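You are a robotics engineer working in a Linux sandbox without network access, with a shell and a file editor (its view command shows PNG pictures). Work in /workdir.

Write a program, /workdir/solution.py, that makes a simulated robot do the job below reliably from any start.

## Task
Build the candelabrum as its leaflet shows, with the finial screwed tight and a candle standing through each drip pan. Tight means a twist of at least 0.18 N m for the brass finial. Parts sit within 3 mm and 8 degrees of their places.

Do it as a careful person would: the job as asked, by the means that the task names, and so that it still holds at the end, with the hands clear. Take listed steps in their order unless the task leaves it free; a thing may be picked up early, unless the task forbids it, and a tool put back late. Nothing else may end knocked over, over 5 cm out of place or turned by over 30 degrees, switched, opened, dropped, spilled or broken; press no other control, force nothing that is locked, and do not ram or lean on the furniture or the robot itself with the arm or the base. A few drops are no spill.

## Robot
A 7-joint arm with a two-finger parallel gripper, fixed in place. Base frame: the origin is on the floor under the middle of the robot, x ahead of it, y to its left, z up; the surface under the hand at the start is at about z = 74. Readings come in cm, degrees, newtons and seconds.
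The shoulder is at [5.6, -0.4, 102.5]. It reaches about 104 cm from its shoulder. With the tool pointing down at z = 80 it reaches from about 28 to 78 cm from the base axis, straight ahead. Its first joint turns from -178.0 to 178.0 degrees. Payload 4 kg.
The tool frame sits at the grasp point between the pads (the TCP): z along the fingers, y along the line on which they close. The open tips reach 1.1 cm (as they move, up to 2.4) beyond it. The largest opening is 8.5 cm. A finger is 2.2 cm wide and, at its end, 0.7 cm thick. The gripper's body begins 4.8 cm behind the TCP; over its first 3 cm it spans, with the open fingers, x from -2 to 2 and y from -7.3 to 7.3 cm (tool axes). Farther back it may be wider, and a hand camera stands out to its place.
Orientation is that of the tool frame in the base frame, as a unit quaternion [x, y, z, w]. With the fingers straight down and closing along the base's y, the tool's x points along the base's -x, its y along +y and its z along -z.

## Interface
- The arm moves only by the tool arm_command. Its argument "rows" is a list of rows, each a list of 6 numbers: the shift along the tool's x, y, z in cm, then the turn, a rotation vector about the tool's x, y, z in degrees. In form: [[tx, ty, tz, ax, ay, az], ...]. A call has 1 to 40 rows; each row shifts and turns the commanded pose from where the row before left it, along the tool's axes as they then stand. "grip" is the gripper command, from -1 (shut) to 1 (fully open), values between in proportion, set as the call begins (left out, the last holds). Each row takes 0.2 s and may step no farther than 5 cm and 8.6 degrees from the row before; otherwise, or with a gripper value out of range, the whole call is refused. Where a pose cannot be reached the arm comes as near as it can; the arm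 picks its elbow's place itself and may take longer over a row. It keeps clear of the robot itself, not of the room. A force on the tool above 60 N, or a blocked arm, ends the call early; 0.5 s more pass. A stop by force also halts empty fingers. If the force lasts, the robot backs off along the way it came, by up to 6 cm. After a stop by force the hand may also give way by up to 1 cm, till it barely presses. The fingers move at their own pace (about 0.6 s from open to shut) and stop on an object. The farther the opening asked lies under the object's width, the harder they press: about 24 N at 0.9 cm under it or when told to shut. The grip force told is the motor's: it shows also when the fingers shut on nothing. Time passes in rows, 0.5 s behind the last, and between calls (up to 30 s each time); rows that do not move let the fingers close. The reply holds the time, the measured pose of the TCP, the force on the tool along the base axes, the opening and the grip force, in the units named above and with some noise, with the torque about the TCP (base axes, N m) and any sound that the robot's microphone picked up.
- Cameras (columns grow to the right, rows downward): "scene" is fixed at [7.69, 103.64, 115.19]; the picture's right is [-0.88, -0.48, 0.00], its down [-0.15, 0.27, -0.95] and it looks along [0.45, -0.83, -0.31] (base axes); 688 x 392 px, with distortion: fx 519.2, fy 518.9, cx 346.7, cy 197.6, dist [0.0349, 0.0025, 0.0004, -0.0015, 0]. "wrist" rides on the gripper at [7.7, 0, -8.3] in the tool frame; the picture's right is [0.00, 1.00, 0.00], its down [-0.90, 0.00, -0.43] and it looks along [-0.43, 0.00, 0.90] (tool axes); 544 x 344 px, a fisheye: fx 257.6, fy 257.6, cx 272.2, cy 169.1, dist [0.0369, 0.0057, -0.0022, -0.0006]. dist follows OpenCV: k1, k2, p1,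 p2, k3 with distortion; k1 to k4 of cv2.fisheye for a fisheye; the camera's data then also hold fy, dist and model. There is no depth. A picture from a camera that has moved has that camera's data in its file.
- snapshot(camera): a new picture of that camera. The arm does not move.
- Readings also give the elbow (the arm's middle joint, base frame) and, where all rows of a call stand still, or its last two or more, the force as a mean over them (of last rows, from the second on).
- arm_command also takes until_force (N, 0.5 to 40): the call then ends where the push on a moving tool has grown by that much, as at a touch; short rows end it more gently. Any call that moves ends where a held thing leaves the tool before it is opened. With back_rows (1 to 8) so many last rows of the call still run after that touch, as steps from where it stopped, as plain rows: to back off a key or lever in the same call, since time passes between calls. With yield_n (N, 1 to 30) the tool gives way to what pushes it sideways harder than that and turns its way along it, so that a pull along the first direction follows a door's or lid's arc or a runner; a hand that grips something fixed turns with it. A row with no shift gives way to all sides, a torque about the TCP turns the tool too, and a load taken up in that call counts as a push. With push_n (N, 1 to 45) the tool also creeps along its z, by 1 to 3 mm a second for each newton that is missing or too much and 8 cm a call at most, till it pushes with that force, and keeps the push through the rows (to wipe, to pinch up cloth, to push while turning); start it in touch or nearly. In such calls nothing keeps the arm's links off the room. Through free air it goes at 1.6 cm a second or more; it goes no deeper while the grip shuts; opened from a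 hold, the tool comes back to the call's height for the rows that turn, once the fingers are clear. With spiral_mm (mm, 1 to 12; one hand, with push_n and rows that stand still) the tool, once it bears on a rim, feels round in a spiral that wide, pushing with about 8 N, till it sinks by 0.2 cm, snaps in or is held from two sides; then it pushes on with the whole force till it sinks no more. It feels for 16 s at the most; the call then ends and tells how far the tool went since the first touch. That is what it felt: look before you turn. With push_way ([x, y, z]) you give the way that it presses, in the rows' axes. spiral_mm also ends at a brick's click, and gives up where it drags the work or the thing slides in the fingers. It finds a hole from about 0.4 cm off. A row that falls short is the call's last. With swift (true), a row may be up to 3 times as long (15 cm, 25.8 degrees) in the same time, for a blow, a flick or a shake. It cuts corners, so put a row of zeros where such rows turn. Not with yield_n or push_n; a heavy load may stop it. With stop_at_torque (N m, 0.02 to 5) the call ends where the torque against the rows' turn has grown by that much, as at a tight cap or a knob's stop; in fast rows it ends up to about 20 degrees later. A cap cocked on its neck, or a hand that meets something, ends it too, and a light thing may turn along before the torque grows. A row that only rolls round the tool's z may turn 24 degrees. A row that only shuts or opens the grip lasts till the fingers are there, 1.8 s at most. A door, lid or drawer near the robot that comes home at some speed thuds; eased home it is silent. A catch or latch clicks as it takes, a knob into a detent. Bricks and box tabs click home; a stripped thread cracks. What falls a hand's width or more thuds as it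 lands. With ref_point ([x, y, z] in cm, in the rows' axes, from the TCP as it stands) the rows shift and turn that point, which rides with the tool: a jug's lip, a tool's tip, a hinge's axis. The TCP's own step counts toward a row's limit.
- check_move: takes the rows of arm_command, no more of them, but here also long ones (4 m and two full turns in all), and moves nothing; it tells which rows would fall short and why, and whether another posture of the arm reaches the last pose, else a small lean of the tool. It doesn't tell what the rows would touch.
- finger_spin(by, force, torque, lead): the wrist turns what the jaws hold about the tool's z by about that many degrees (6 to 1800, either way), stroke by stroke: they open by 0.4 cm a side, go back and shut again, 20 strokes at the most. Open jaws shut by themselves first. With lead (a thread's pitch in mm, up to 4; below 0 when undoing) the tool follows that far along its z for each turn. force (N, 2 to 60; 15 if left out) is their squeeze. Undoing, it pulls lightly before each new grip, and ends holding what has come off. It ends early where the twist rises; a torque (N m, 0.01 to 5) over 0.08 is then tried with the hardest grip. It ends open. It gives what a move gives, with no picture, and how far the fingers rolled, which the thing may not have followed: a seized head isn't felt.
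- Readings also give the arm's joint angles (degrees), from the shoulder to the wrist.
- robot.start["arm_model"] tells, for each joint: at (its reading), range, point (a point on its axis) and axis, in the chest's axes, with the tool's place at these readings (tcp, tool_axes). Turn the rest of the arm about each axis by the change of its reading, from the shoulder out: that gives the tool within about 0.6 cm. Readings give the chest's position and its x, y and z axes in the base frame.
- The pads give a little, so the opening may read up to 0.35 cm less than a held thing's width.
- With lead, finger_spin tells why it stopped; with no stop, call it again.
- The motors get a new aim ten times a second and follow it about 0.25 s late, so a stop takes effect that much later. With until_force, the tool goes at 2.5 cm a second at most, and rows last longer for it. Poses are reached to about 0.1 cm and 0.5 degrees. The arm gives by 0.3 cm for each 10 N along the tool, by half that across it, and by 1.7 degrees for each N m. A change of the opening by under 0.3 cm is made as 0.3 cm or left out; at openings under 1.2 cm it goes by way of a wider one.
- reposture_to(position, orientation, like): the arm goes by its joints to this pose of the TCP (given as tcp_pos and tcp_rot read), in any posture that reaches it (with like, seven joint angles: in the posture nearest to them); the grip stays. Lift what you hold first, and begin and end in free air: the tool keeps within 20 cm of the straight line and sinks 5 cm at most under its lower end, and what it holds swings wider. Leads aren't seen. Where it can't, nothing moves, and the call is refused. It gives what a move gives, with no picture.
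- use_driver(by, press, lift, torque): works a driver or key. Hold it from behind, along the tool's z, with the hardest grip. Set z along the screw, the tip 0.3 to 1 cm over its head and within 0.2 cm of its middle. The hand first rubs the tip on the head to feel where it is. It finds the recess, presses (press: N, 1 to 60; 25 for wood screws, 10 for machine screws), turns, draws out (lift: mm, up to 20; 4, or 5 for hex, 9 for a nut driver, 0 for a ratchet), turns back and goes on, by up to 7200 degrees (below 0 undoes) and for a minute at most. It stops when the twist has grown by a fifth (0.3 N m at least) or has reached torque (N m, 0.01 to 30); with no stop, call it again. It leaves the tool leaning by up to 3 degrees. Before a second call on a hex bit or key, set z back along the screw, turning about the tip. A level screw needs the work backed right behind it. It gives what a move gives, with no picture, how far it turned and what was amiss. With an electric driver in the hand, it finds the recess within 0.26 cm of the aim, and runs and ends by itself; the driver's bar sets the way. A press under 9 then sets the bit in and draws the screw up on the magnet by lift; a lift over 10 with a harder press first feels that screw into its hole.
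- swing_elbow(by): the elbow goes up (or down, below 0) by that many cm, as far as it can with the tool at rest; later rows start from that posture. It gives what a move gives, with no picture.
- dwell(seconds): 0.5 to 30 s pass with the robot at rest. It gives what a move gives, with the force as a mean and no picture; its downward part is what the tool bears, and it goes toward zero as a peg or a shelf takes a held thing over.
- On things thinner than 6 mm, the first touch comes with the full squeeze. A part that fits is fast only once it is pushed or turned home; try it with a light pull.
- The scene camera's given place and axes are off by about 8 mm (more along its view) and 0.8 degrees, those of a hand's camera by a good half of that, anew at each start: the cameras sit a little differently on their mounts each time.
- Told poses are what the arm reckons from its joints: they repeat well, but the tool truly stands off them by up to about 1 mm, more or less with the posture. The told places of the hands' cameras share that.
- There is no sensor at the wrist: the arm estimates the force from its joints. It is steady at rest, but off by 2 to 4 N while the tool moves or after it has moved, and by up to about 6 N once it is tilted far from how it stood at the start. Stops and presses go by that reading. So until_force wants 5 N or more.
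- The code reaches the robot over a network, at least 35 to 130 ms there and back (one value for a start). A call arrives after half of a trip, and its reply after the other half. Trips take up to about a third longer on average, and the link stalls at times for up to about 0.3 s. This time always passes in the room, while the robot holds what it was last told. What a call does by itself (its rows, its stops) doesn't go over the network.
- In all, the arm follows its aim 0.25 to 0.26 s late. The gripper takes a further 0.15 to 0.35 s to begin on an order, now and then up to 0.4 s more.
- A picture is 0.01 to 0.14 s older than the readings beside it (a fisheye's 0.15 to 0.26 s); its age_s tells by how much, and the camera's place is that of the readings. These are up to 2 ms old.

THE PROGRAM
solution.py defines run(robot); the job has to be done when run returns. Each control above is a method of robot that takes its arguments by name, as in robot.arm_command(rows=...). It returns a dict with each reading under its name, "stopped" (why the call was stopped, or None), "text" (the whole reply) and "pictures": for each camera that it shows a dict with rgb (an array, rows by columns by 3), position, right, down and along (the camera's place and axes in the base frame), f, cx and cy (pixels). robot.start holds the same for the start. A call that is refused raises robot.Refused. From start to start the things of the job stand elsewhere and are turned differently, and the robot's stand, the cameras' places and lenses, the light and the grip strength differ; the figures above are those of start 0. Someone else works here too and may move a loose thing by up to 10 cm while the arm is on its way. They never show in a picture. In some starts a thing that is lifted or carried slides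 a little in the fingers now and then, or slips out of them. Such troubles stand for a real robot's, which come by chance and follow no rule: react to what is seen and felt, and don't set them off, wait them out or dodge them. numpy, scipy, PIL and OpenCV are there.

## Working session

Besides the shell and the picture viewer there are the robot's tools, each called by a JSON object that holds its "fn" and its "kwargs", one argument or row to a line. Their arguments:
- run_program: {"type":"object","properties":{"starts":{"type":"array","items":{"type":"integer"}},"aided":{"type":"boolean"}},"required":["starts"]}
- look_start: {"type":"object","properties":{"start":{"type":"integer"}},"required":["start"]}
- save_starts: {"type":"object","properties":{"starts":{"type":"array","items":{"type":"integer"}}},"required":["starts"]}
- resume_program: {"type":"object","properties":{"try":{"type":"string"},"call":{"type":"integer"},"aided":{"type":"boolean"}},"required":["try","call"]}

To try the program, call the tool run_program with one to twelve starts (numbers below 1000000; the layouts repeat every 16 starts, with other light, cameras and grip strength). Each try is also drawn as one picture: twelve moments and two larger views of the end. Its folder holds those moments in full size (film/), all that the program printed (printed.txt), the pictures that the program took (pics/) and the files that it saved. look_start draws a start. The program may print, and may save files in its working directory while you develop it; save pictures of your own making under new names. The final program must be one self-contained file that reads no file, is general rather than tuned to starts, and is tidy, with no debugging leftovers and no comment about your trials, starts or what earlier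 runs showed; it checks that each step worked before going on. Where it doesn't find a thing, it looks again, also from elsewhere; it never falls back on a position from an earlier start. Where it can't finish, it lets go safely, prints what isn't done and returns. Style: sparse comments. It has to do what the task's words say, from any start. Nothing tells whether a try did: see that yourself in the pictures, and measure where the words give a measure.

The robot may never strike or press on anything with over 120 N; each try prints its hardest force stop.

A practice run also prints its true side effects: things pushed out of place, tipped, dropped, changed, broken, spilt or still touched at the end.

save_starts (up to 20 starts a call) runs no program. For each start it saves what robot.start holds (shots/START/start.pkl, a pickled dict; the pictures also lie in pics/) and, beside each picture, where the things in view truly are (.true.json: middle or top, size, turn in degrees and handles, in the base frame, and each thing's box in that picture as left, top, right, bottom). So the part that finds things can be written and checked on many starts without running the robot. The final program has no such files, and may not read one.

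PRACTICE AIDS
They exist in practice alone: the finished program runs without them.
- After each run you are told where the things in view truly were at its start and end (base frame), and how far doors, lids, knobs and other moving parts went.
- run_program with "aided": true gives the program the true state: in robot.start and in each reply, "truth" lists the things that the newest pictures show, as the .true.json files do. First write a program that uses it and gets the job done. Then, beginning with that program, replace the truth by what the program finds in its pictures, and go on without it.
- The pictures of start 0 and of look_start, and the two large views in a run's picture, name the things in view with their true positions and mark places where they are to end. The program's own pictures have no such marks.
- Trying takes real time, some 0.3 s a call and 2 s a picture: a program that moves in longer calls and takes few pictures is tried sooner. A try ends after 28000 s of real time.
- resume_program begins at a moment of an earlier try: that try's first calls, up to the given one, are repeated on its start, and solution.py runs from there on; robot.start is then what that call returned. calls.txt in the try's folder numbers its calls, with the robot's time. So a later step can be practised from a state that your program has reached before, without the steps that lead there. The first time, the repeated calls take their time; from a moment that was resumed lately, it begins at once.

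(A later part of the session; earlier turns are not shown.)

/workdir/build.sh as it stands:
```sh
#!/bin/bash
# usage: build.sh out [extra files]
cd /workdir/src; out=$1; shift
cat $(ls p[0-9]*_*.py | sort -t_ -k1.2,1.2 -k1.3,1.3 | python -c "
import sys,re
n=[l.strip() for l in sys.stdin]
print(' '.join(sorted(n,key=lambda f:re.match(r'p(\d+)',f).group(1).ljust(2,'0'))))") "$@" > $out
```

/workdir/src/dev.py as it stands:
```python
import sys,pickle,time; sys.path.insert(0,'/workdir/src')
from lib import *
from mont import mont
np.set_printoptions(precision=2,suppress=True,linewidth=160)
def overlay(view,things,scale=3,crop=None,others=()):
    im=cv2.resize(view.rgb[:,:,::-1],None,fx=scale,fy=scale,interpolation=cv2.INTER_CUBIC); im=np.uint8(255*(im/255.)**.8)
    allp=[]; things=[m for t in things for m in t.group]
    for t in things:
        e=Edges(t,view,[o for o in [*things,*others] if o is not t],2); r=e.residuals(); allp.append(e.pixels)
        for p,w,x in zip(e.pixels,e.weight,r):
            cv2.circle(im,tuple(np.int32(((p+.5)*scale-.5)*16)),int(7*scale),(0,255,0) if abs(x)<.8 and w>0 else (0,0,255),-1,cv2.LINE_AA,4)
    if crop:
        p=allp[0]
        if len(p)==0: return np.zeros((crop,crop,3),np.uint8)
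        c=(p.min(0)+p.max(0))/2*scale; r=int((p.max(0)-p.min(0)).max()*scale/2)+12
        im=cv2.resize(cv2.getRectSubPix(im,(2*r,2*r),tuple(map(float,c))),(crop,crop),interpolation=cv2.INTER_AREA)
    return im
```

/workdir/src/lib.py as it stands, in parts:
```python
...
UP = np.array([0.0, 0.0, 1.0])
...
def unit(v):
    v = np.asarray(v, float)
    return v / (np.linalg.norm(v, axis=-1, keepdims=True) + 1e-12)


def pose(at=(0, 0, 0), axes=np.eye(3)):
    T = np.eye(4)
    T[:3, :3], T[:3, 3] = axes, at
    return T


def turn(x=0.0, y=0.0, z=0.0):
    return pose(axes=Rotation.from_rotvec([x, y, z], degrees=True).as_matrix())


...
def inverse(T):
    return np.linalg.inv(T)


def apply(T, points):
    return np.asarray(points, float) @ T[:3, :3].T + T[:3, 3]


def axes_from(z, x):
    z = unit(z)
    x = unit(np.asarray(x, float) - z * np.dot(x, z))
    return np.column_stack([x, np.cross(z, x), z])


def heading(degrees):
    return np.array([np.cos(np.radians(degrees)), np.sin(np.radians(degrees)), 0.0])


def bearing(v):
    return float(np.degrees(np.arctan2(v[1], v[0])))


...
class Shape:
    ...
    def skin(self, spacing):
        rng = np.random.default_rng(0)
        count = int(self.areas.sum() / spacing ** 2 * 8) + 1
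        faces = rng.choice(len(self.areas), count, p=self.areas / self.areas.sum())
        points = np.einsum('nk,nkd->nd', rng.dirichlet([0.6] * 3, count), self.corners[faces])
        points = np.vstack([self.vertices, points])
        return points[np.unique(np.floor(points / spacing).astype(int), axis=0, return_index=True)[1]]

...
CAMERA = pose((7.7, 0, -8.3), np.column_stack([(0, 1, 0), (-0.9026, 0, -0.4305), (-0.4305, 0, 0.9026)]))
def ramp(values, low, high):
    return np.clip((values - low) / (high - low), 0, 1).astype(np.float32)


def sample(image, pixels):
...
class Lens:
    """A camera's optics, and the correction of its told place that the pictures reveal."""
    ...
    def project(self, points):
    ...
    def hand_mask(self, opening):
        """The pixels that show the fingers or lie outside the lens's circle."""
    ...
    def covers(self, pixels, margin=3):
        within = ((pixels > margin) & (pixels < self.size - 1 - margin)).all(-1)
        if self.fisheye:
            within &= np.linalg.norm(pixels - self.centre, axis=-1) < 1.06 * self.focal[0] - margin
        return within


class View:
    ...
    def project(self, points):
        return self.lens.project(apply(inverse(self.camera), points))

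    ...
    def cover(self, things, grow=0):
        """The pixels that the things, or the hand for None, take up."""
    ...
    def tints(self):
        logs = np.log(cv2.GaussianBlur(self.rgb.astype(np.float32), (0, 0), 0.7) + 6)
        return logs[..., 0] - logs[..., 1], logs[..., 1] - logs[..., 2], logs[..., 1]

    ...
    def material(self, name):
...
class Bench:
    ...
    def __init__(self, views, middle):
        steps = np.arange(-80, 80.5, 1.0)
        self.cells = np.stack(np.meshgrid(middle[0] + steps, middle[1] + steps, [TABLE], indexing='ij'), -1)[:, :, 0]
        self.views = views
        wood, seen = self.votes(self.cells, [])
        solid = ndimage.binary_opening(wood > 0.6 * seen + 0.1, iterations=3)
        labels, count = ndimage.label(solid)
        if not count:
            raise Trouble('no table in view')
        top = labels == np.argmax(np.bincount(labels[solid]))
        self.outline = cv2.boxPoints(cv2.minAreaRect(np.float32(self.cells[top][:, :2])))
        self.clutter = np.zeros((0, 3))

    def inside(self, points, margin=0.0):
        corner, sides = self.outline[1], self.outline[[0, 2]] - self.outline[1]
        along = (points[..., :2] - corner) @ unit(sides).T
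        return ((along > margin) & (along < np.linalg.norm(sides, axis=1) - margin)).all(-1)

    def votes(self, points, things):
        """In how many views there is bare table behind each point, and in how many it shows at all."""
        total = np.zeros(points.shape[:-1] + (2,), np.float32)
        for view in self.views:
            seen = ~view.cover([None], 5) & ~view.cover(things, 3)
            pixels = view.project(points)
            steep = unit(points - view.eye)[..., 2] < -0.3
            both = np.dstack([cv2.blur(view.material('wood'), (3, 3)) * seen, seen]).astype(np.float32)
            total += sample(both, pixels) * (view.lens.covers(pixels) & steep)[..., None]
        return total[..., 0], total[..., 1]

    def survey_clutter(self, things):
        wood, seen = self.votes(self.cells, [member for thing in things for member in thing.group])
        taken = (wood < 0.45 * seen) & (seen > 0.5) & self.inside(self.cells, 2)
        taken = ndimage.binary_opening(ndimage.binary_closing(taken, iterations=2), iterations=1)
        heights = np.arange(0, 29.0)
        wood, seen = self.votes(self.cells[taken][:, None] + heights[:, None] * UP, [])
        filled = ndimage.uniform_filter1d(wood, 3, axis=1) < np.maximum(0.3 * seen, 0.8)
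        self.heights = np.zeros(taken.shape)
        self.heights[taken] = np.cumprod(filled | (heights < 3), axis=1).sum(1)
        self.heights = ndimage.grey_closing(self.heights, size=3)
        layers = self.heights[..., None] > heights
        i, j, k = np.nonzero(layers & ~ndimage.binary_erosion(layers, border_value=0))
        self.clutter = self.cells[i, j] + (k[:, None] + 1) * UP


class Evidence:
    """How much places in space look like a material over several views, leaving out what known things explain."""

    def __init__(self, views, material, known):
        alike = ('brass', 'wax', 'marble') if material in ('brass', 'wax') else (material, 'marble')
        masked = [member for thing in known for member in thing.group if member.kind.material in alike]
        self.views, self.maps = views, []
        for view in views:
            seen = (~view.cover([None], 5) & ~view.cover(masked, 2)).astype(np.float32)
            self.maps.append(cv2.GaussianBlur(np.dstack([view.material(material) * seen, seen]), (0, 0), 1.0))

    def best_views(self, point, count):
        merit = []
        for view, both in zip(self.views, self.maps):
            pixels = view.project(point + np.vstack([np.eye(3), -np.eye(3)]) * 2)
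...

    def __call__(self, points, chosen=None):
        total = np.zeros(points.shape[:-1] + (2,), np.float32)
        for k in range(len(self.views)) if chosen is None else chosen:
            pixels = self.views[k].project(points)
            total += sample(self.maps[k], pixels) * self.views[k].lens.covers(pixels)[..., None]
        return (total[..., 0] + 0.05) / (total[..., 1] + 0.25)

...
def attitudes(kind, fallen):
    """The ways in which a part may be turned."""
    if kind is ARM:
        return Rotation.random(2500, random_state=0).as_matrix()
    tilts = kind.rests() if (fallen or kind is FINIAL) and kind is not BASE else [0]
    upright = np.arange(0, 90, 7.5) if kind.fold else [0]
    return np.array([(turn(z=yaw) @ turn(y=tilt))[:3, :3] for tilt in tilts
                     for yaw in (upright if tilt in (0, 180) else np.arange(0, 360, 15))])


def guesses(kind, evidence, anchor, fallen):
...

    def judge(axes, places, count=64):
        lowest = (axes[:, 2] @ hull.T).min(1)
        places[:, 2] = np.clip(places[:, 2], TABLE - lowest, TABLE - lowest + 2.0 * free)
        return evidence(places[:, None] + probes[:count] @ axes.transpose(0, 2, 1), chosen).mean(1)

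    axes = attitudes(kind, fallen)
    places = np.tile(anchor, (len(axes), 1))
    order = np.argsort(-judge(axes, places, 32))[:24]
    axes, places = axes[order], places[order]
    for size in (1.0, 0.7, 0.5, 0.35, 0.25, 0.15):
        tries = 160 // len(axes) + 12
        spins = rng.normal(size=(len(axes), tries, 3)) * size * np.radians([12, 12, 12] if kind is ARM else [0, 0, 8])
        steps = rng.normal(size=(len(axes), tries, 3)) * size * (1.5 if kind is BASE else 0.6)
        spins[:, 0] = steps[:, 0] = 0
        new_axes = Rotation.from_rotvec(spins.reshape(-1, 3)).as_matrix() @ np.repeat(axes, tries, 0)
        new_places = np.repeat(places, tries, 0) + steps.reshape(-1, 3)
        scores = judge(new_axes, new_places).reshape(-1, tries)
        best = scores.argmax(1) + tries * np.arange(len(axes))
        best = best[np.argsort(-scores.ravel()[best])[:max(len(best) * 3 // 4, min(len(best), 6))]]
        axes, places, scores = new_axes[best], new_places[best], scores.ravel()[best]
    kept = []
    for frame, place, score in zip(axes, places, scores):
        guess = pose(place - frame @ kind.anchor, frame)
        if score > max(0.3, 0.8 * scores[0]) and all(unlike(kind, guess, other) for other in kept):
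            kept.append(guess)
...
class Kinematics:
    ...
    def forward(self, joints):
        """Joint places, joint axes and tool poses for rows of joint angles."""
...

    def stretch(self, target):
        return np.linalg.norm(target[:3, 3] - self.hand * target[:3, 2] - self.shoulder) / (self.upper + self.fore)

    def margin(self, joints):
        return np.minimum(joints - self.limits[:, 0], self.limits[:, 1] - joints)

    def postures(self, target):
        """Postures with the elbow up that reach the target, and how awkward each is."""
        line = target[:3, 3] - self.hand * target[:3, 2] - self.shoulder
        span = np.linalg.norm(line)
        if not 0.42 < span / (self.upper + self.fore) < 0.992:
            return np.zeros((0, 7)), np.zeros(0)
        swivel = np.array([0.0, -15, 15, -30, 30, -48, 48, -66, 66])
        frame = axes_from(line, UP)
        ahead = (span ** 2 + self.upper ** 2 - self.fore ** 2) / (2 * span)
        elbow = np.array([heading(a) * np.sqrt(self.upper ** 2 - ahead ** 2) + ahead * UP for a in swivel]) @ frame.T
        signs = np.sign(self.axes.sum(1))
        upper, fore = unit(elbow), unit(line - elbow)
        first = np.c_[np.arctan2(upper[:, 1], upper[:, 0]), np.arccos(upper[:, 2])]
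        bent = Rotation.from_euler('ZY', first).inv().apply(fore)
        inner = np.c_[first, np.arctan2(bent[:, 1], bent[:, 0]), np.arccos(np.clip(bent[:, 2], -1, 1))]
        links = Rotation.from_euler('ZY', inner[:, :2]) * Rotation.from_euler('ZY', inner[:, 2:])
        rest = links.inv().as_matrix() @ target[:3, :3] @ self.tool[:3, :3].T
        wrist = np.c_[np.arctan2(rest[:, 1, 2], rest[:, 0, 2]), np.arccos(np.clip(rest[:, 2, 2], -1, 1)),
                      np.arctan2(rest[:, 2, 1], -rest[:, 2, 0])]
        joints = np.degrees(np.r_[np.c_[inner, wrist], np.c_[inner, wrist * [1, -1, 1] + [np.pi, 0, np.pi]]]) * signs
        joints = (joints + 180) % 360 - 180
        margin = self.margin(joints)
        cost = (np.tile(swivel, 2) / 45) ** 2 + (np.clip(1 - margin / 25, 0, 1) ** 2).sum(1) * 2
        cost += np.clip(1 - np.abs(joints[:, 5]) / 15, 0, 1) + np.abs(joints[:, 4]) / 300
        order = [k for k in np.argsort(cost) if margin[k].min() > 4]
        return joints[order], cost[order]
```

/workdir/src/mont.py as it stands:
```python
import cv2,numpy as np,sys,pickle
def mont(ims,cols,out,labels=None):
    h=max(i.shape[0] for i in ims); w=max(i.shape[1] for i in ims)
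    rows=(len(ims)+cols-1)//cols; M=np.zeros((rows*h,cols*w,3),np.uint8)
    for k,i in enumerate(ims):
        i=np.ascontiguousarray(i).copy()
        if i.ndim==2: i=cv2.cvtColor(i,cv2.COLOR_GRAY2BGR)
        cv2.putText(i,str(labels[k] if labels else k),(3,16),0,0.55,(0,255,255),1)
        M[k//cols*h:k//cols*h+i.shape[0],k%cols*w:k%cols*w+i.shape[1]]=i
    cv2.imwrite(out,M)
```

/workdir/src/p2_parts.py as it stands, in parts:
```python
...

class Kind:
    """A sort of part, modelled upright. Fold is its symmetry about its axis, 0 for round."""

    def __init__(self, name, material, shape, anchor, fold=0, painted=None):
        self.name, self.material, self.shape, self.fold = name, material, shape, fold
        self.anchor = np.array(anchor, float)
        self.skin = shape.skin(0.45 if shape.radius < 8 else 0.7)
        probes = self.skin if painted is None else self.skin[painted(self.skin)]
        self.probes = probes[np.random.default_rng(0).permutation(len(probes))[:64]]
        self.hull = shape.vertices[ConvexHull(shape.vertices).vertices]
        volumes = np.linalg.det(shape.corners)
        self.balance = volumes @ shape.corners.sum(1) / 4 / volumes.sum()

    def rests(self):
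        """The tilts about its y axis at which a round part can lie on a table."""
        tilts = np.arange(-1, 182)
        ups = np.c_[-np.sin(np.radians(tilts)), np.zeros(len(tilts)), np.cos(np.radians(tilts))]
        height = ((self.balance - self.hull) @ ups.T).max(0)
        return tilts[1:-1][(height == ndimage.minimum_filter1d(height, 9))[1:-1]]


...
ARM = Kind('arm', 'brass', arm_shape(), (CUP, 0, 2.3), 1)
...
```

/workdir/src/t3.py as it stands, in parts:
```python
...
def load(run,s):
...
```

View /workdir/v/a.png

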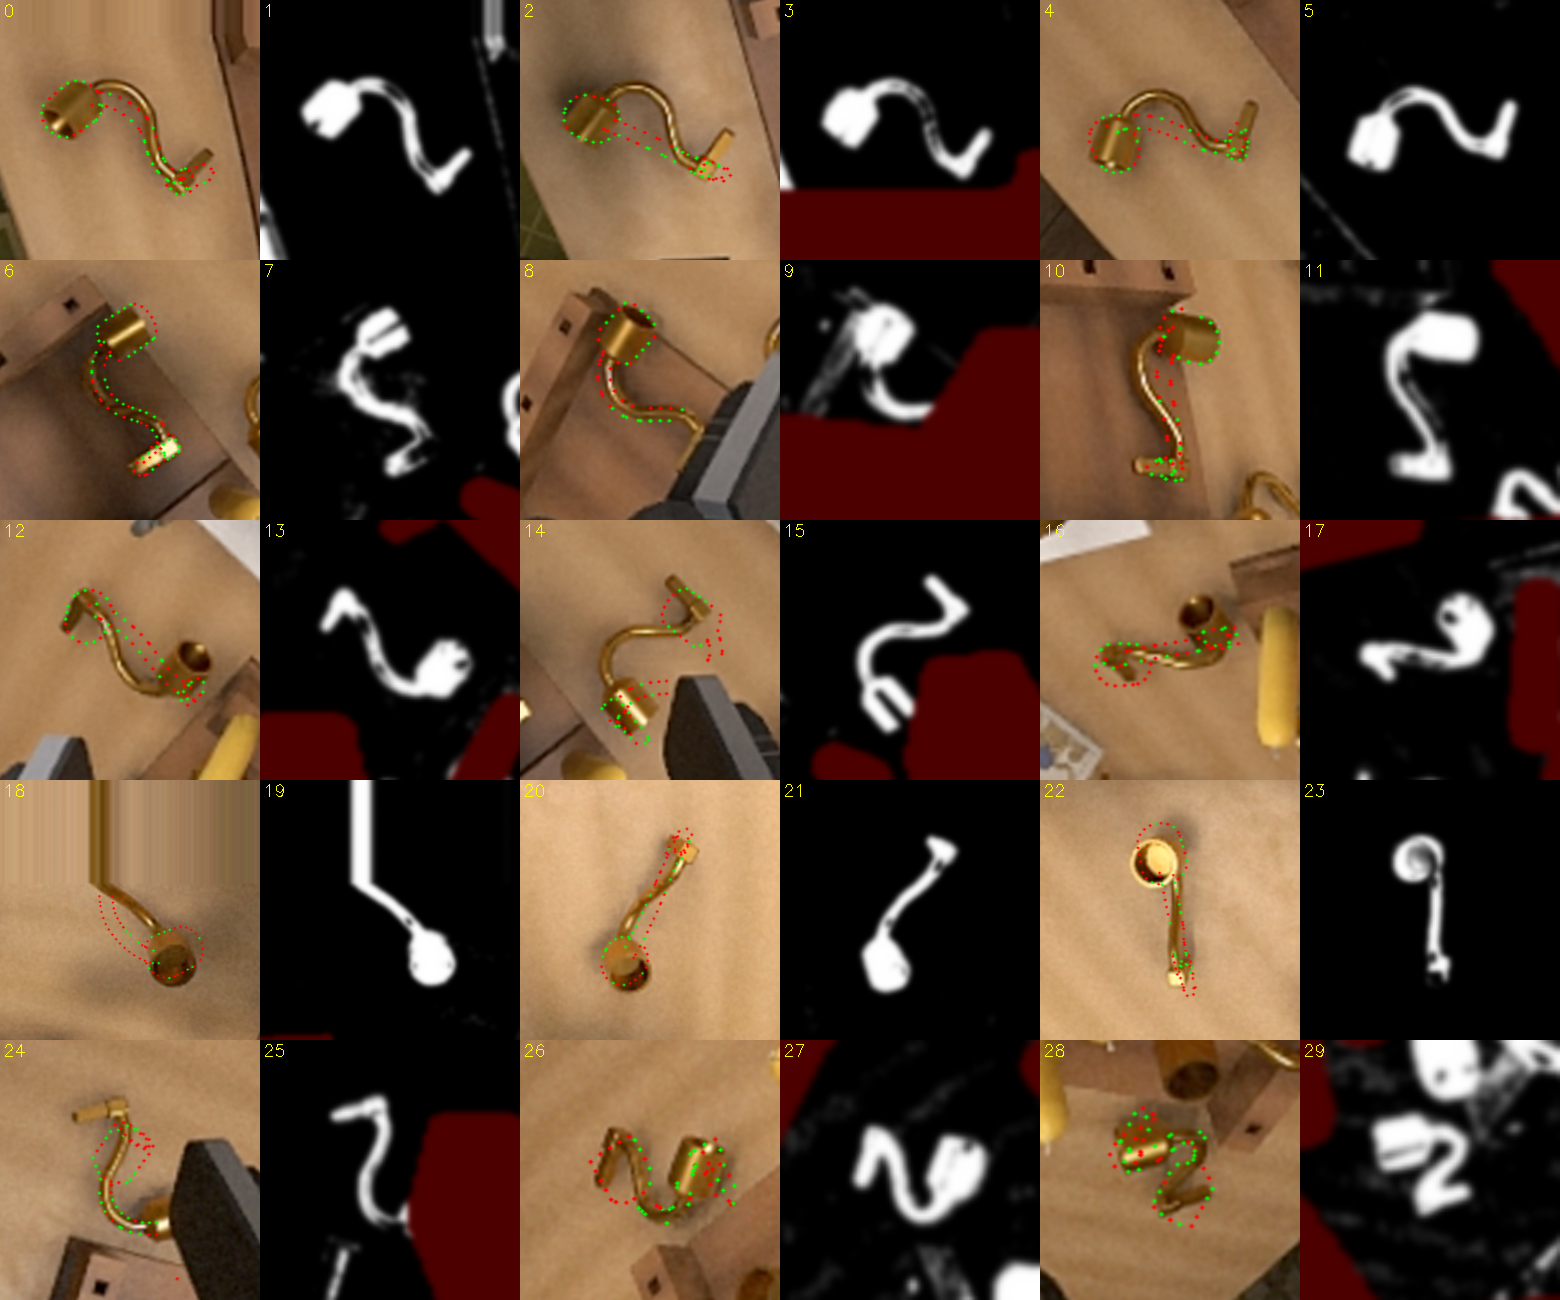

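```bash
cd /workdir/src; python - <<'E'
s=open('p2_parts.py').read()
s=s.replace('''        probes = self.skin if painted is None else self.skin[painted(self.skin)]
        self.probes = probes[np.random.default_rng(0).permutation(len(probes))[:64]]
''','''        self.probes = spread(self.skin if painted is None else self.skin[painted(self.skin)], 64)
''')
s=s.replace('''class Kind:''','''def spread(points, count):
    """So many of the points, each as far as can be from those before it."""
    chosen, distance = [], np.linalg.norm(points - points.mean(0), axis=1)
    for _ in range(count):
        chosen.append(points[np.argmax(distance)])
        distance = np.minimum(distance if len(chosen) > 1 else np.inf, np.linalg.norm(points - chosen[-1], axis=1))
    return np.array(chosen)


class Kind:''')
open('p2_parts.py','w').write(s)
s=open('p35_find.py').read()
s=s.replace('''            self.maps.append(cv2.GaussianBlur(np.dstack([view.material(material) * seen, seen]), (0, 0), 1.0))
''','''            sharp = cv2.dilate(view.material(material) * seen, np.ones((2, 2)))
            soft = np.exp(-cv2.distanceTransform(np.uint8(sharp < 0.6), cv2.DIST_L2, 3) / 7) * seen
            self.maps.append(cv2.GaussianBlur(np.dstack([sharp * seen, seen, np.maximum(soft, sharp * seen)]), (0, 0), 0.8))
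''').replace("sharp = cv2.dilate(view.material(material) * seen, np.ones((2, 2)))","sharp = cv2.dilate(view.material(material) * seen, cv2.getStructuringElement(cv2.MORPH_CROSS, (3, 3)))")
s=s.replace('''    def __call__(self, points, chosen=None):
        total = np.zeros(points.shape[:-1] + (2,), np.float32)''','''    def __call__(self, points, chosen=None, soft=False):
        total = np.zeros(points.shape[:-1] + (3,), np.float32)''')
s=s.replace("return (total[..., 0] + 0.05) / (total[..., 1] + 0.25)","return (total[..., 2 * soft] + 0.08) / (total[..., 1] + 0.25)")
s=s.replace('''        return Rotation.random(2500, random_state=0).as_matrix()
''','''        resting = [(turn(z=yaw) @ turn(x=roll))[:3, :3] for roll in (0, 84, -84) for yaw in range(0, 360, 6)]
        return np.r_[resting, Rotation.random(3000, random_state=0).as_matrix()]
''')
s=s.replace('''    def judge(axes, places, count=64):''','''    def judge(axes, places, count, soft):''')
s=s.replace("axes.transpose(0, 2, 1), chosen).mean(1)","axes.transpose(0, 2, 1), chosen, soft).mean(1)")
s=s.replace("order = np.argsort(-judge(axes, places, 32))[:24]","order = np.argsort(-judge(axes, places, 24, True))[:80 if kind is ARM else 24]")
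s=s.replace("for size in (1.0, 0.7, 0.5, 0.35, 0.25, 0.15):\n        tries = 160 // len(axes) + 12","for size in (1.0, 0.8, 0.6, 0.5, 0.4, 0.3, 0.2, 0.15):\n        tries = 160 // len(axes) + 14")
s=s.replace("scores = judge(new_axes, new_places).reshape(-1, tries)","scores = judge(new_axes, new_places, 32 if size > 0.5 else 64, size > 0.35).reshape(-1, tries)")
open('p35_find.py','w').write(s)
E
../build.sh lib.py; python t1.py 005 0 6 9 12 | grep -E "arm|finial|hub"
```

```text
   hub 4.6 [('0.06/0', 0.84), ('1.72/-83', 0.3), ('2.77/-10', 0.16)]
   arm 8.7 [('0.07/0', 0.74), ('0.26/-2', 0.73), ('0.16/2', 0.73), ('0.09/0', 0.72), ('0.71/122', 0.41), ('0.63/25', 0.31)]
   finial 9.4 [('13.71/84', 0.81)]
   hub 4.5 [('0.10/0', 0.65), ('6.36/-1', 0.26), ('1.62/-83', 0.22)]
   arm 8.6 [('0.06/1', 0.71), ('0.31/2', 0.71), ('0.23/1', 0.69), ('0.13/1', 0.58), ('0.74/37', 0.3), ('0.75/34', 0.28)]
   finial 9.5 [('12.73/87', 0.74), ('7.07/-1', 0.16), ('19.89/89', 0.09)]
   hub 5.0 [('0.12/0', 0.63), ('1.43/-83', 0.27), ('1.64/-83', 0.25)]
   arm 9.6 [('0.16/3', 0.76), ('0.21/0', 0.74), ('0.27/0', 0.68), ('0.50/-1', 0.65), ('3.04/-18', 0.36), ('0.47/145', 0.31)]
   finial 10.5 [('9.01/87', 0.76), ('17.23/92', 0.29), ('9.86/113', 0.24)]
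   hub 5.3 [('0.10/0', 0.71), ('1.58/-83', 0.41), ('3.89/-1', 0.22)]
   arm 9.7 [('0.23/0', 0.74), ('0.11/0', 0.72), ('0.06/0', 0.69), ('0.19/0', 0.66), ('2.64/-18', 0.49), ('0.52/12', 0.35)]
   finial 10.9 [('9.60/103', 0.69), ('13.89/112', 0.32), ('26.28/110', 0.18)]
```

View /workdir/v/a.png

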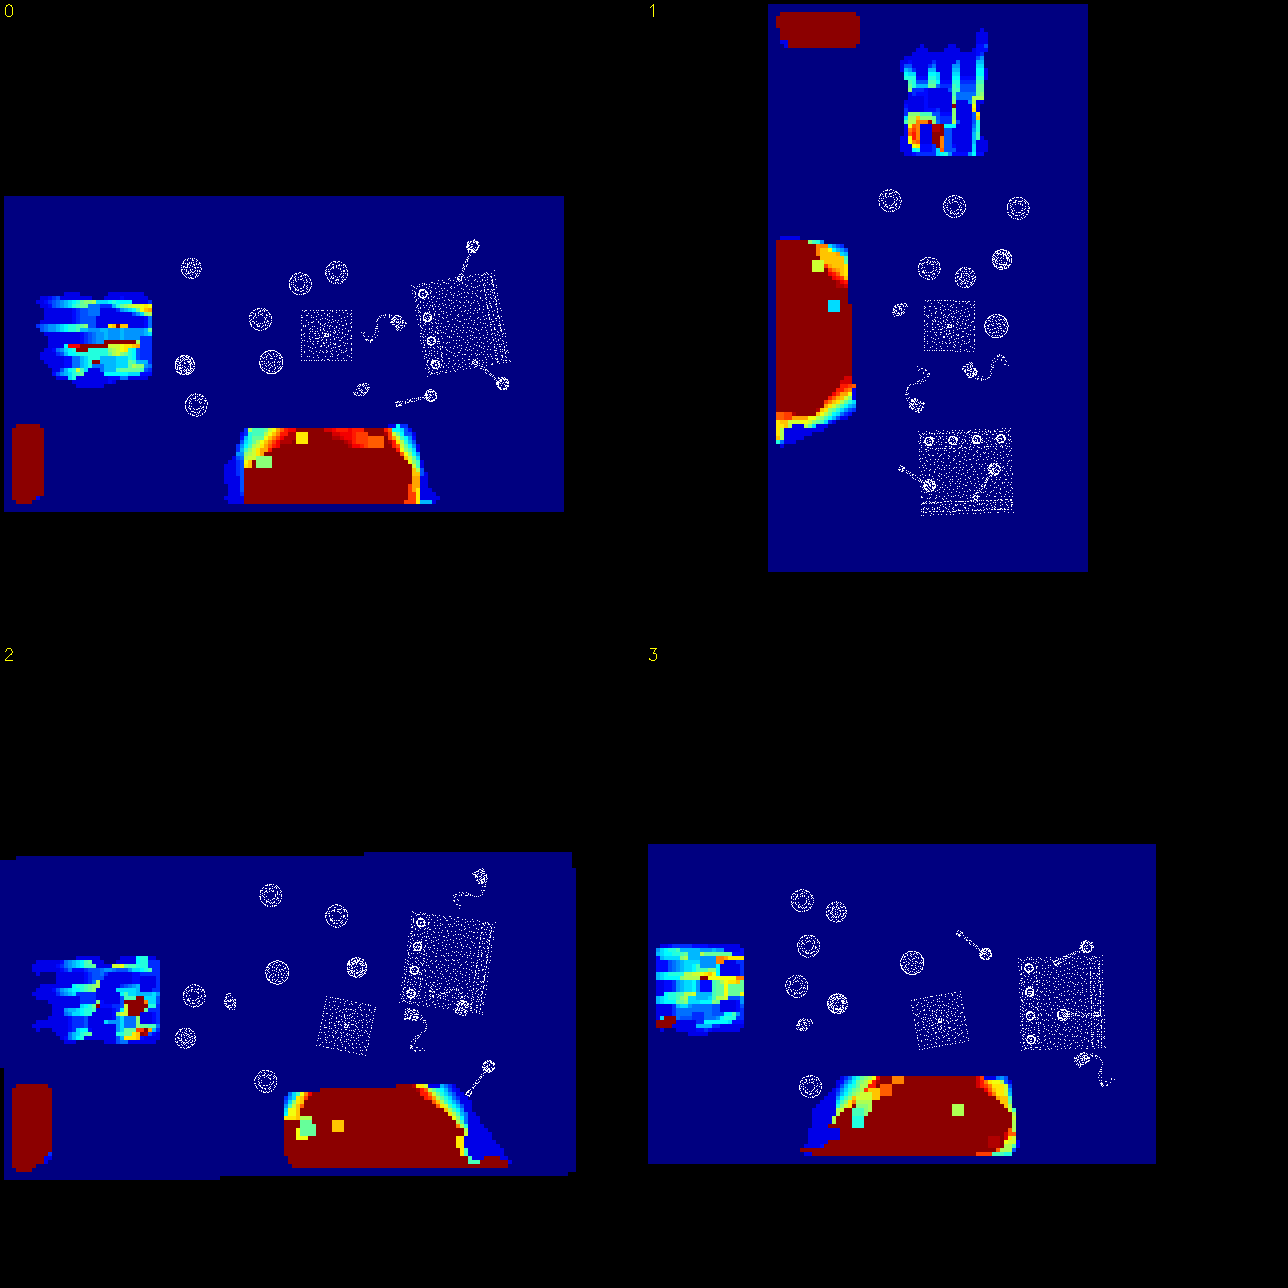

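```bash
cd /workdir/src; python - <<'E'
s=open('p35_find.py').read()
a=s.index("    def votes(self"); b=s.index("class Evidence:")
s=s[:a]+'''    def votes(self, points, things):
        """In how many views there is bare table behind each point, in how many it shows at all, and in how many paper."""
        total = np.zeros(points.shape[:-1] + (3,), np.float32)
        for view in self.views:
            seen = ~view.cover([None], 5) & ~view.cover(things, 3)
            pixels = view.project(points)
            steep = unit(points - view.eye)[..., 2] < -0.3
            wood, paper = (cv2.blur(view.material(name), (3, 3)) for name in ('wood', 'marble'))
            layers = np.dstack([wood, np.ones_like(wood), np.minimum(2 * paper, 1 - wood)]) * seen[..., None]
            total += sample(layers, pixels) * (view.lens.covers(pixels) & steep)[..., None]
        return np.moveaxis(total, -1, 0)

    def survey_clutter(self, things):
        wood, seen, paper = self.votes(self.cells, [member for thing in things for member in thing.group])
        taken = (wood < np.maximum(0.6 * (seen - paper), 0.5)) & (seen > 0.9) & self.inside(self.cells, 2)
        taken = ndimage.binary_fill_holes(ndimage.binary_closing(ndimage.binary_opening(taken), np.ones((5, 5))))
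        levels = np.arange(0, 29.0)
        wood, seen, _ = self.votes(self.cells[taken][:, None] + levels[:, None] * UP, [])
        filled = ndimage.uniform_filter1d(wood, 3, axis=1) < np.maximum(0.4 * seen, 0.8)
        carved = np.zeros(taken.shape)
        carved[taken] = np.cumprod(filled | (levels < 3), axis=1).sum(1)
        self.heights = ndimage.maximum_filter(carved, 7) * taken
        labels, count = ndimage.label(taken)
        for area in (labels == k + 1 for k in range(count)):
            self.heights[area] = np.minimum(self.heights[area], np.percentile(carved[area], 75) + 1)
            if area.sum() > 300 and np.median(carved[area]) > 20:
                self.heights[area] = np.minimum(self.heights[area], self.leaning_board(self.cells[area]))
        layers = self.heights[..., None] > levels
        i, j, k = np.nonzero(layers & ~ndimage.binary_erosion(layers, border_value=0))
        self.clutter = self.cells[i, j] + (k[:, None] + 1) * UP

    def leaning_board(self, cells):
        """The heights over a footprint if the views agree that a printed board leans back from its near edge."""
        ahead = unit(cells.mean(0) * [1, 1, 0])
        best = (0.0, np.full(len(cells), np.inf))
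        ways = [heading(bearing(ahead) + a) for a in np.arange(-60, 60.5, 1)]
        back = max(ways, key=lambda way: (cells @ way < np.percentile(cells @ way, 1) + 1.5).sum())
        foot = np.percentile(cells @ back, 1) - 0.5
        middle = np.median(cells[cells @ back < foot + 2.5], axis=0)
        middle += back * (foot - middle @ back)
        across, up = (grid.reshape(-1, 1) for grid in np.meshgrid(np.arange(-14, 14, 0.7), np.arange(2, 16, 0.7)))
        greys = []
        for view in self.views:
            light = cv2.GaussianBlur(view.tints()[2], (0, 0), 2.0)
            greys.append(np.where(view.cover([None], 8), np.nan, light - cv2.GaussianBlur(light, (0, 0), 10)).astype(np.float32))
        for lean, offset in itertools.product(np.arange(0, 50, 3), np.arange(-1.5, 2.1, 0.5)):
            slope = back * np.sin(np.radians(lean)) + UP * np.cos(np.radians(lean))
            points = middle + offset * back + across * np.cross(UP, back) + up * slope
            pixels = [view.project(points) for view in self.views]
            shades = np.array([np.where(view.lens.covers(at), sample(grey, at), np.nan) for view, grey, at in zip(self.views, greys, pixels)])
            counts, shades = np.isfinite(shades).sum(0), np.nan_to_num(shades)
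            match = (shades.sum(0) ** 2 - (shades ** 2).sum(0)).sum() / (((counts - 1) * (shades ** 2).sum(0)).sum() + 1)
            if match > max(best[0], 0.35):
                best = (match, (cells @ back - foot - offset + 1.5) / np.tan(np.radians(max(lean - 3, 1))))
        print(best[0])
        return best[1]


'''+s[b:]
s=s.replace("wood, seen = self.votes(self.cells, [])","wood, seen, _ = self.votes(self.cells, [])")
s=s.replace("best = (match, (cells","print(lean,offset,round(match,2),end='; '); best = (match, (cells")
open('p35_find.py','w').write(s)
E
../build.sh lib.py; python t1.py 005 0 6 9 12 | grep -vE "^ |^\["
```

```text
0 [np.float64(0.8431856570089739)] [-0.    0.19 -1.03] [-0.01  0.3  -0.07] 0.686619758605957
0 2.0 0.42; 3 2.0 0.49; 6 1.5 0.51; 6 2.0 0.55; 9 1.5 0.58; 12 1.0 0.59; 12 1.5 0.61; 15 1.0 0.67; 18 0.5 0.7; 18 1.0 0.71; 21 0.0 0.72; 21 0.5 0.8; 24 0.0 0.87; 27 -0.5 0.92; 30 -1.0 0.94; 0.9377584968822067
7524 11.304385423660278
6 [np.float64(0.8137792724293261)] [ 0.32  0.38 -1.64] [-0.18 -0.18  0.29] 0.6030216217041016
0 1.5 0.46; 0 2.0 0.52; 3 1.5 0.56; 6 1.5 0.6; 9 1.0 0.63; 12 1.0 0.68; 15 0.5 0.71; 18 0.0 0.71; 18 0.5 0.76; 21 0.0 0.81; 24 -0.5 0.85; 24 0.0 0.85; 27 -1.0 0.86; 27 -0.5 0.91; 30 -1.0 0.93; 0.9304114891336335
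7628 11.85808801651001
9 [np.float64(0.8264451246749722)] [ 0.14 -0.16 -0.65] [-0.32 -0.   -0.29] 0.7744801044464111
0 2.0 0.41; 3 2.0 0.49; 6 2.0 0.55; 9 1.5 0.57; 9 2.0 0.59; 12 1.5 0.64; 15 1.0 0.68; 15 1.5 0.69; 18 0.5 0.69; 18 1.0 0.76; 21 0.5 0.82; 24 0.0 0.85; 24 0.5 0.86; 27 -0.5 0.88; 27 0.0 0.91; 30 -0.5 0.93; 0.9276177051643948
7736 13.35367202758789
12 [np.float64(0.7970239951156227)] [-0.35 -0.14  0.03] [-0.3   0.49  0.04] 0.9974806308746338
0 2.0 0.35; 3 2.0 0.41; 6 1.5 0.41; 6 2.0 0.47; 9 1.5 0.49; 9 2.0 0.52; 12 1.5 0.57; 12 2.0 0.57; 15 1.0 0.6; 15 1.5 0.65; 18 1.0 0.71; 21 0.5 0.77; 21 1.0 0.78; 24 0.0 0.81; 24 0.5 0.85; 27 0.0 0.9; 30 -0.5 0.91; 0.9128071318774383
5934 13.050446510314941
```

```bash
cd /workdir/src; python - <<'E'
s=open('p35_find.py').read()
s=s.replace("print(lean,offset,round(match,2),end='; '); ","").replace("        print(best[0])\n","")
s=s.replace("max(best[0], 0.35)","max(best[0], 0.7)").replace("np.arange(0, 50, 3), np.arange(-1.5, 2.1, 0.5)","np.arange(0, 50, 3), np.arange(-1.5, 1.1, 0.5)")
open('p35_find.py','w').write(s)
s=open('p4_arm.py').read()
a=s.index("    def stretch(self")
s=s[:a]+'''    def margin(self, joints):
        return np.minimum(joints - self.limits[:, 0], self.limits[:, 1] - joints)

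    def postures(self, targets):
        """For each target a range of postures with the elbow up, and how awkward each is: infinite if out of reach."""
        targets = np.asarray(targets).reshape(-1, 1, 4, 4)
        line = targets[..., :3, 3] - self.hand * targets[..., :3, 2] - self.shoulder
        span = np.linalg.norm(line, axis=-1, keepdims=True)
        stretch = span[..., 0] / (self.upper + self.fore)
        swivel = np.radians([0.0, -15, 15, -30, 30, -48, 48, -66, 66])
        side = unit(np.cross(line, UP))
        ahead = (span ** 2 + self.upper ** 2 - self.fore ** 2) / (2 * span)
        out = np.cross(side, unit(line)) * np.cos(swivel)[:, None] + side * np.sin(swivel)[:, None]
        elbow = ahead * unit(line) + np.sqrt(np.maximum(self.upper ** 2 - ahead ** 2, 1e-6)) * out
        angles, links = [], Rotation.identity()
        for way in (unit(elbow), unit(line - elbow)):
            way = links.inv().apply(way.reshape(-1, 3))
            angles.append(np.c_[np.arctan2(way[:, 1], way[:, 0]), np.arccos(np.clip(way[:, 2], -1, 1))])
            links = links * Rotation.from_euler('ZY', angles[-1])
        inner = np.hstack(angles).reshape(len(targets), -1, 4)
        rest = links.inv().as_matrix().reshape(len(targets), -1, 3, 3) @ targets[..., :3, :3] @ self.tool[:3, :3].T
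        wrist = np.stack([np.arctan2(rest[..., 1, 2], rest[..., 0, 2]), np.arccos(np.clip(rest[..., 2, 2], -1, 1)),
                          np.arctan2(rest[..., 2, 1], -rest[..., 2, 0])], -1)
        joints = np.concatenate([np.dstack([inner, wrist]), np.dstack([inner, wrist * [1, -1, 1] + [np.pi, 0, np.pi]])], 1)
        joints = (np.degrees(joints) * np.sign(self.axes.sum(1)) + 180) % 360 - 180
        margin = self.margin(joints)
        cost = np.tile(swivel / 0.8, 2) ** 2 + 2 * (ramp(margin, 25, 0) ** 2).sum(-1) + 1.5 * ramp(stretch, 0.95, 0.995)
        cost += ramp(np.abs(joints[..., 5]), 18, 0) + np.abs(joints[..., 4]) / 200
        return joints, np.where((margin.min(-1) > 4) & (stretch > 0.42) & (stretch < 0.993), cost, np.inf)

    def through(self, *stations):
        """Like postures, for runs of nearby targets that one posture has to pass; the joints are those at the first."""
        joints, cost = self.postures(stations[0])
        for targets in stations[1:]:
            further, more = self.postures(targets)
            cost = np.where(np.abs(further - joints).max(-1) < 70, np.maximum(cost, more), np.inf)
        return joints, cost
'''
open('p4_arm.py','w').write(s)
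E
../build.sh lib.py
cat > t4.py <<'E'
from dev import *
import json,glob
for s in range(16):
    tr={}
    for f in glob.glob(f'../shots/{s}/pics/*.true.json'):
        d=json.load(open(f)); d=d if isinstance(d,list) else d.get('things',d)
        for t in d: tr[(t['name'],tuple(t['centre']))]=t
    st=pickle.load(open(f'../shots/{s}/start.pkl','rb')); K=Kinematics(st); pic=st['pictures']['scene']
    e=np.array(pic['position']); a=np.array(pic['along']); aim=e+a*(82-e[2])/a[2]
    P=np.array([k[1] for k in tr]); b=bearing(aim-K.shoulder)
    rel=[(bearing(p-K.shoulder)-b+180)%360-180 for p in P]
    base=[np.array(k[1]) for k in tr if 'marble' in k[0]][0]
    lens=Lens(st['pictures']['wrist']); mask=cv2.dilate(lens.hand_mask(8.5),np.ones((25,25)))
    def at(bear,r,z,pitch,roll=0):
        h=heading(bear); return pose(K.shoulder*[1,1,0]+h*r+UP*z,axes_from(h*np.sin(np.radians(pitch))-UP*np.cos(np.radians(pitch)),h))@turn(z=roll)
    Ts=[at(b+d,40,106,15) for d in (-52,-26,0,26,52)]+[at(b+d,62,107,35) for d in (42,21,0,-21,-42)]
    q,c=K.postures(Ts); assert np.isfinite(c.min(1)).all()
    err=np.abs(K.forward(q[np.arange(10),c.argmin(1)])[2]-np.array(Ts)).max()
    n=0
    for T in Ts:
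        L=apply(inverse(T@CAMERA),P); p=lens.project(L); n=n+(lens.covers(p,15)&(sample(mask,p)==0)&(np.linalg.norm(L,axis=1)<60))
    print(s,aim.round(),'b %.0f'%b,'base %.0f'%((bearing(base-K.shoulder)-b+180)%360-180),'range %.0f %.0f'%(min(rel),max(rel)),np.sort(n)[:8],'%.2f'%err)
t0=time.time(); K.postures(Ts*30); print(time.time()-t0,K.hand)
E
python t4.py
```

```text
0 [56. 15. 82.] b 16 base 2 range -44 43 [2 2 3 3 3 3 4 4] 0.14
1 [47.  1. 82.] b 1 base 4 range -49 40 [2 2 3 3 4 4 4 4] 0.13
2 [50.  3. 82.] b 4 base -3 range -47 55 [1 2 2 2 3 3 3 3] 0.13
3 [56. 29. 82.] b 30 base -8 range -48 32 [1 2 3 3 4 4 4 4] 0.14
4 [57. 19. 82.] b 21 base 4 range -52 38 [2 3 3 3 3 3 4 4] 0.13
5 [ 54. -36.  82.] b -37 base 16 range -33 55 [1 2 2 3 3 3 3 3] 0.13
6 [ 14. -54.  82.] b -82 base 2 range -40 42 [2 2 3 4 4 4 4 4] 0.13
7 [48. 46. 82.] b 48 base -3 range -37 43 [2 3 3 4 4 4 4 4] 0.12
8 [67. 21. 82.] b 19 base -6 range -42 27 [2 3 3 3 4 4 4 4] 0.15
9 [61. 33. 82.] b 31 base -9 range -45 33 [2 2 2 2 3 4 4 4] 0.12
10 [61. -2. 82.] b -2 base -11 range -39 45 [2 2 3 3 3 3 4 4] 0.14
11 [ 69. -11.  82.] b -10 base -2 range -43 29 [2 2 3 3 3 4 4 4] 0.14
12 [ 53. -35.  82.] b -36 base 11 range -29 45 [2 2 2 2 3 3 3 3] 0.13
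13 [56. 13. 82.] b 15 base -6 range -40 32 [2 3 3 3 3 4 4 4] 0.12
14 [54. 12. 82.] b 15 base -2 range -31 36 [3 3 3 3 4 4 4 4] 0.15
15 [57. -8. 82.] b -9 base -8 range -42 58 [2 2 2 3 3 3 3 3] 0.14
0.009642601013183594 30.950008850602018
```

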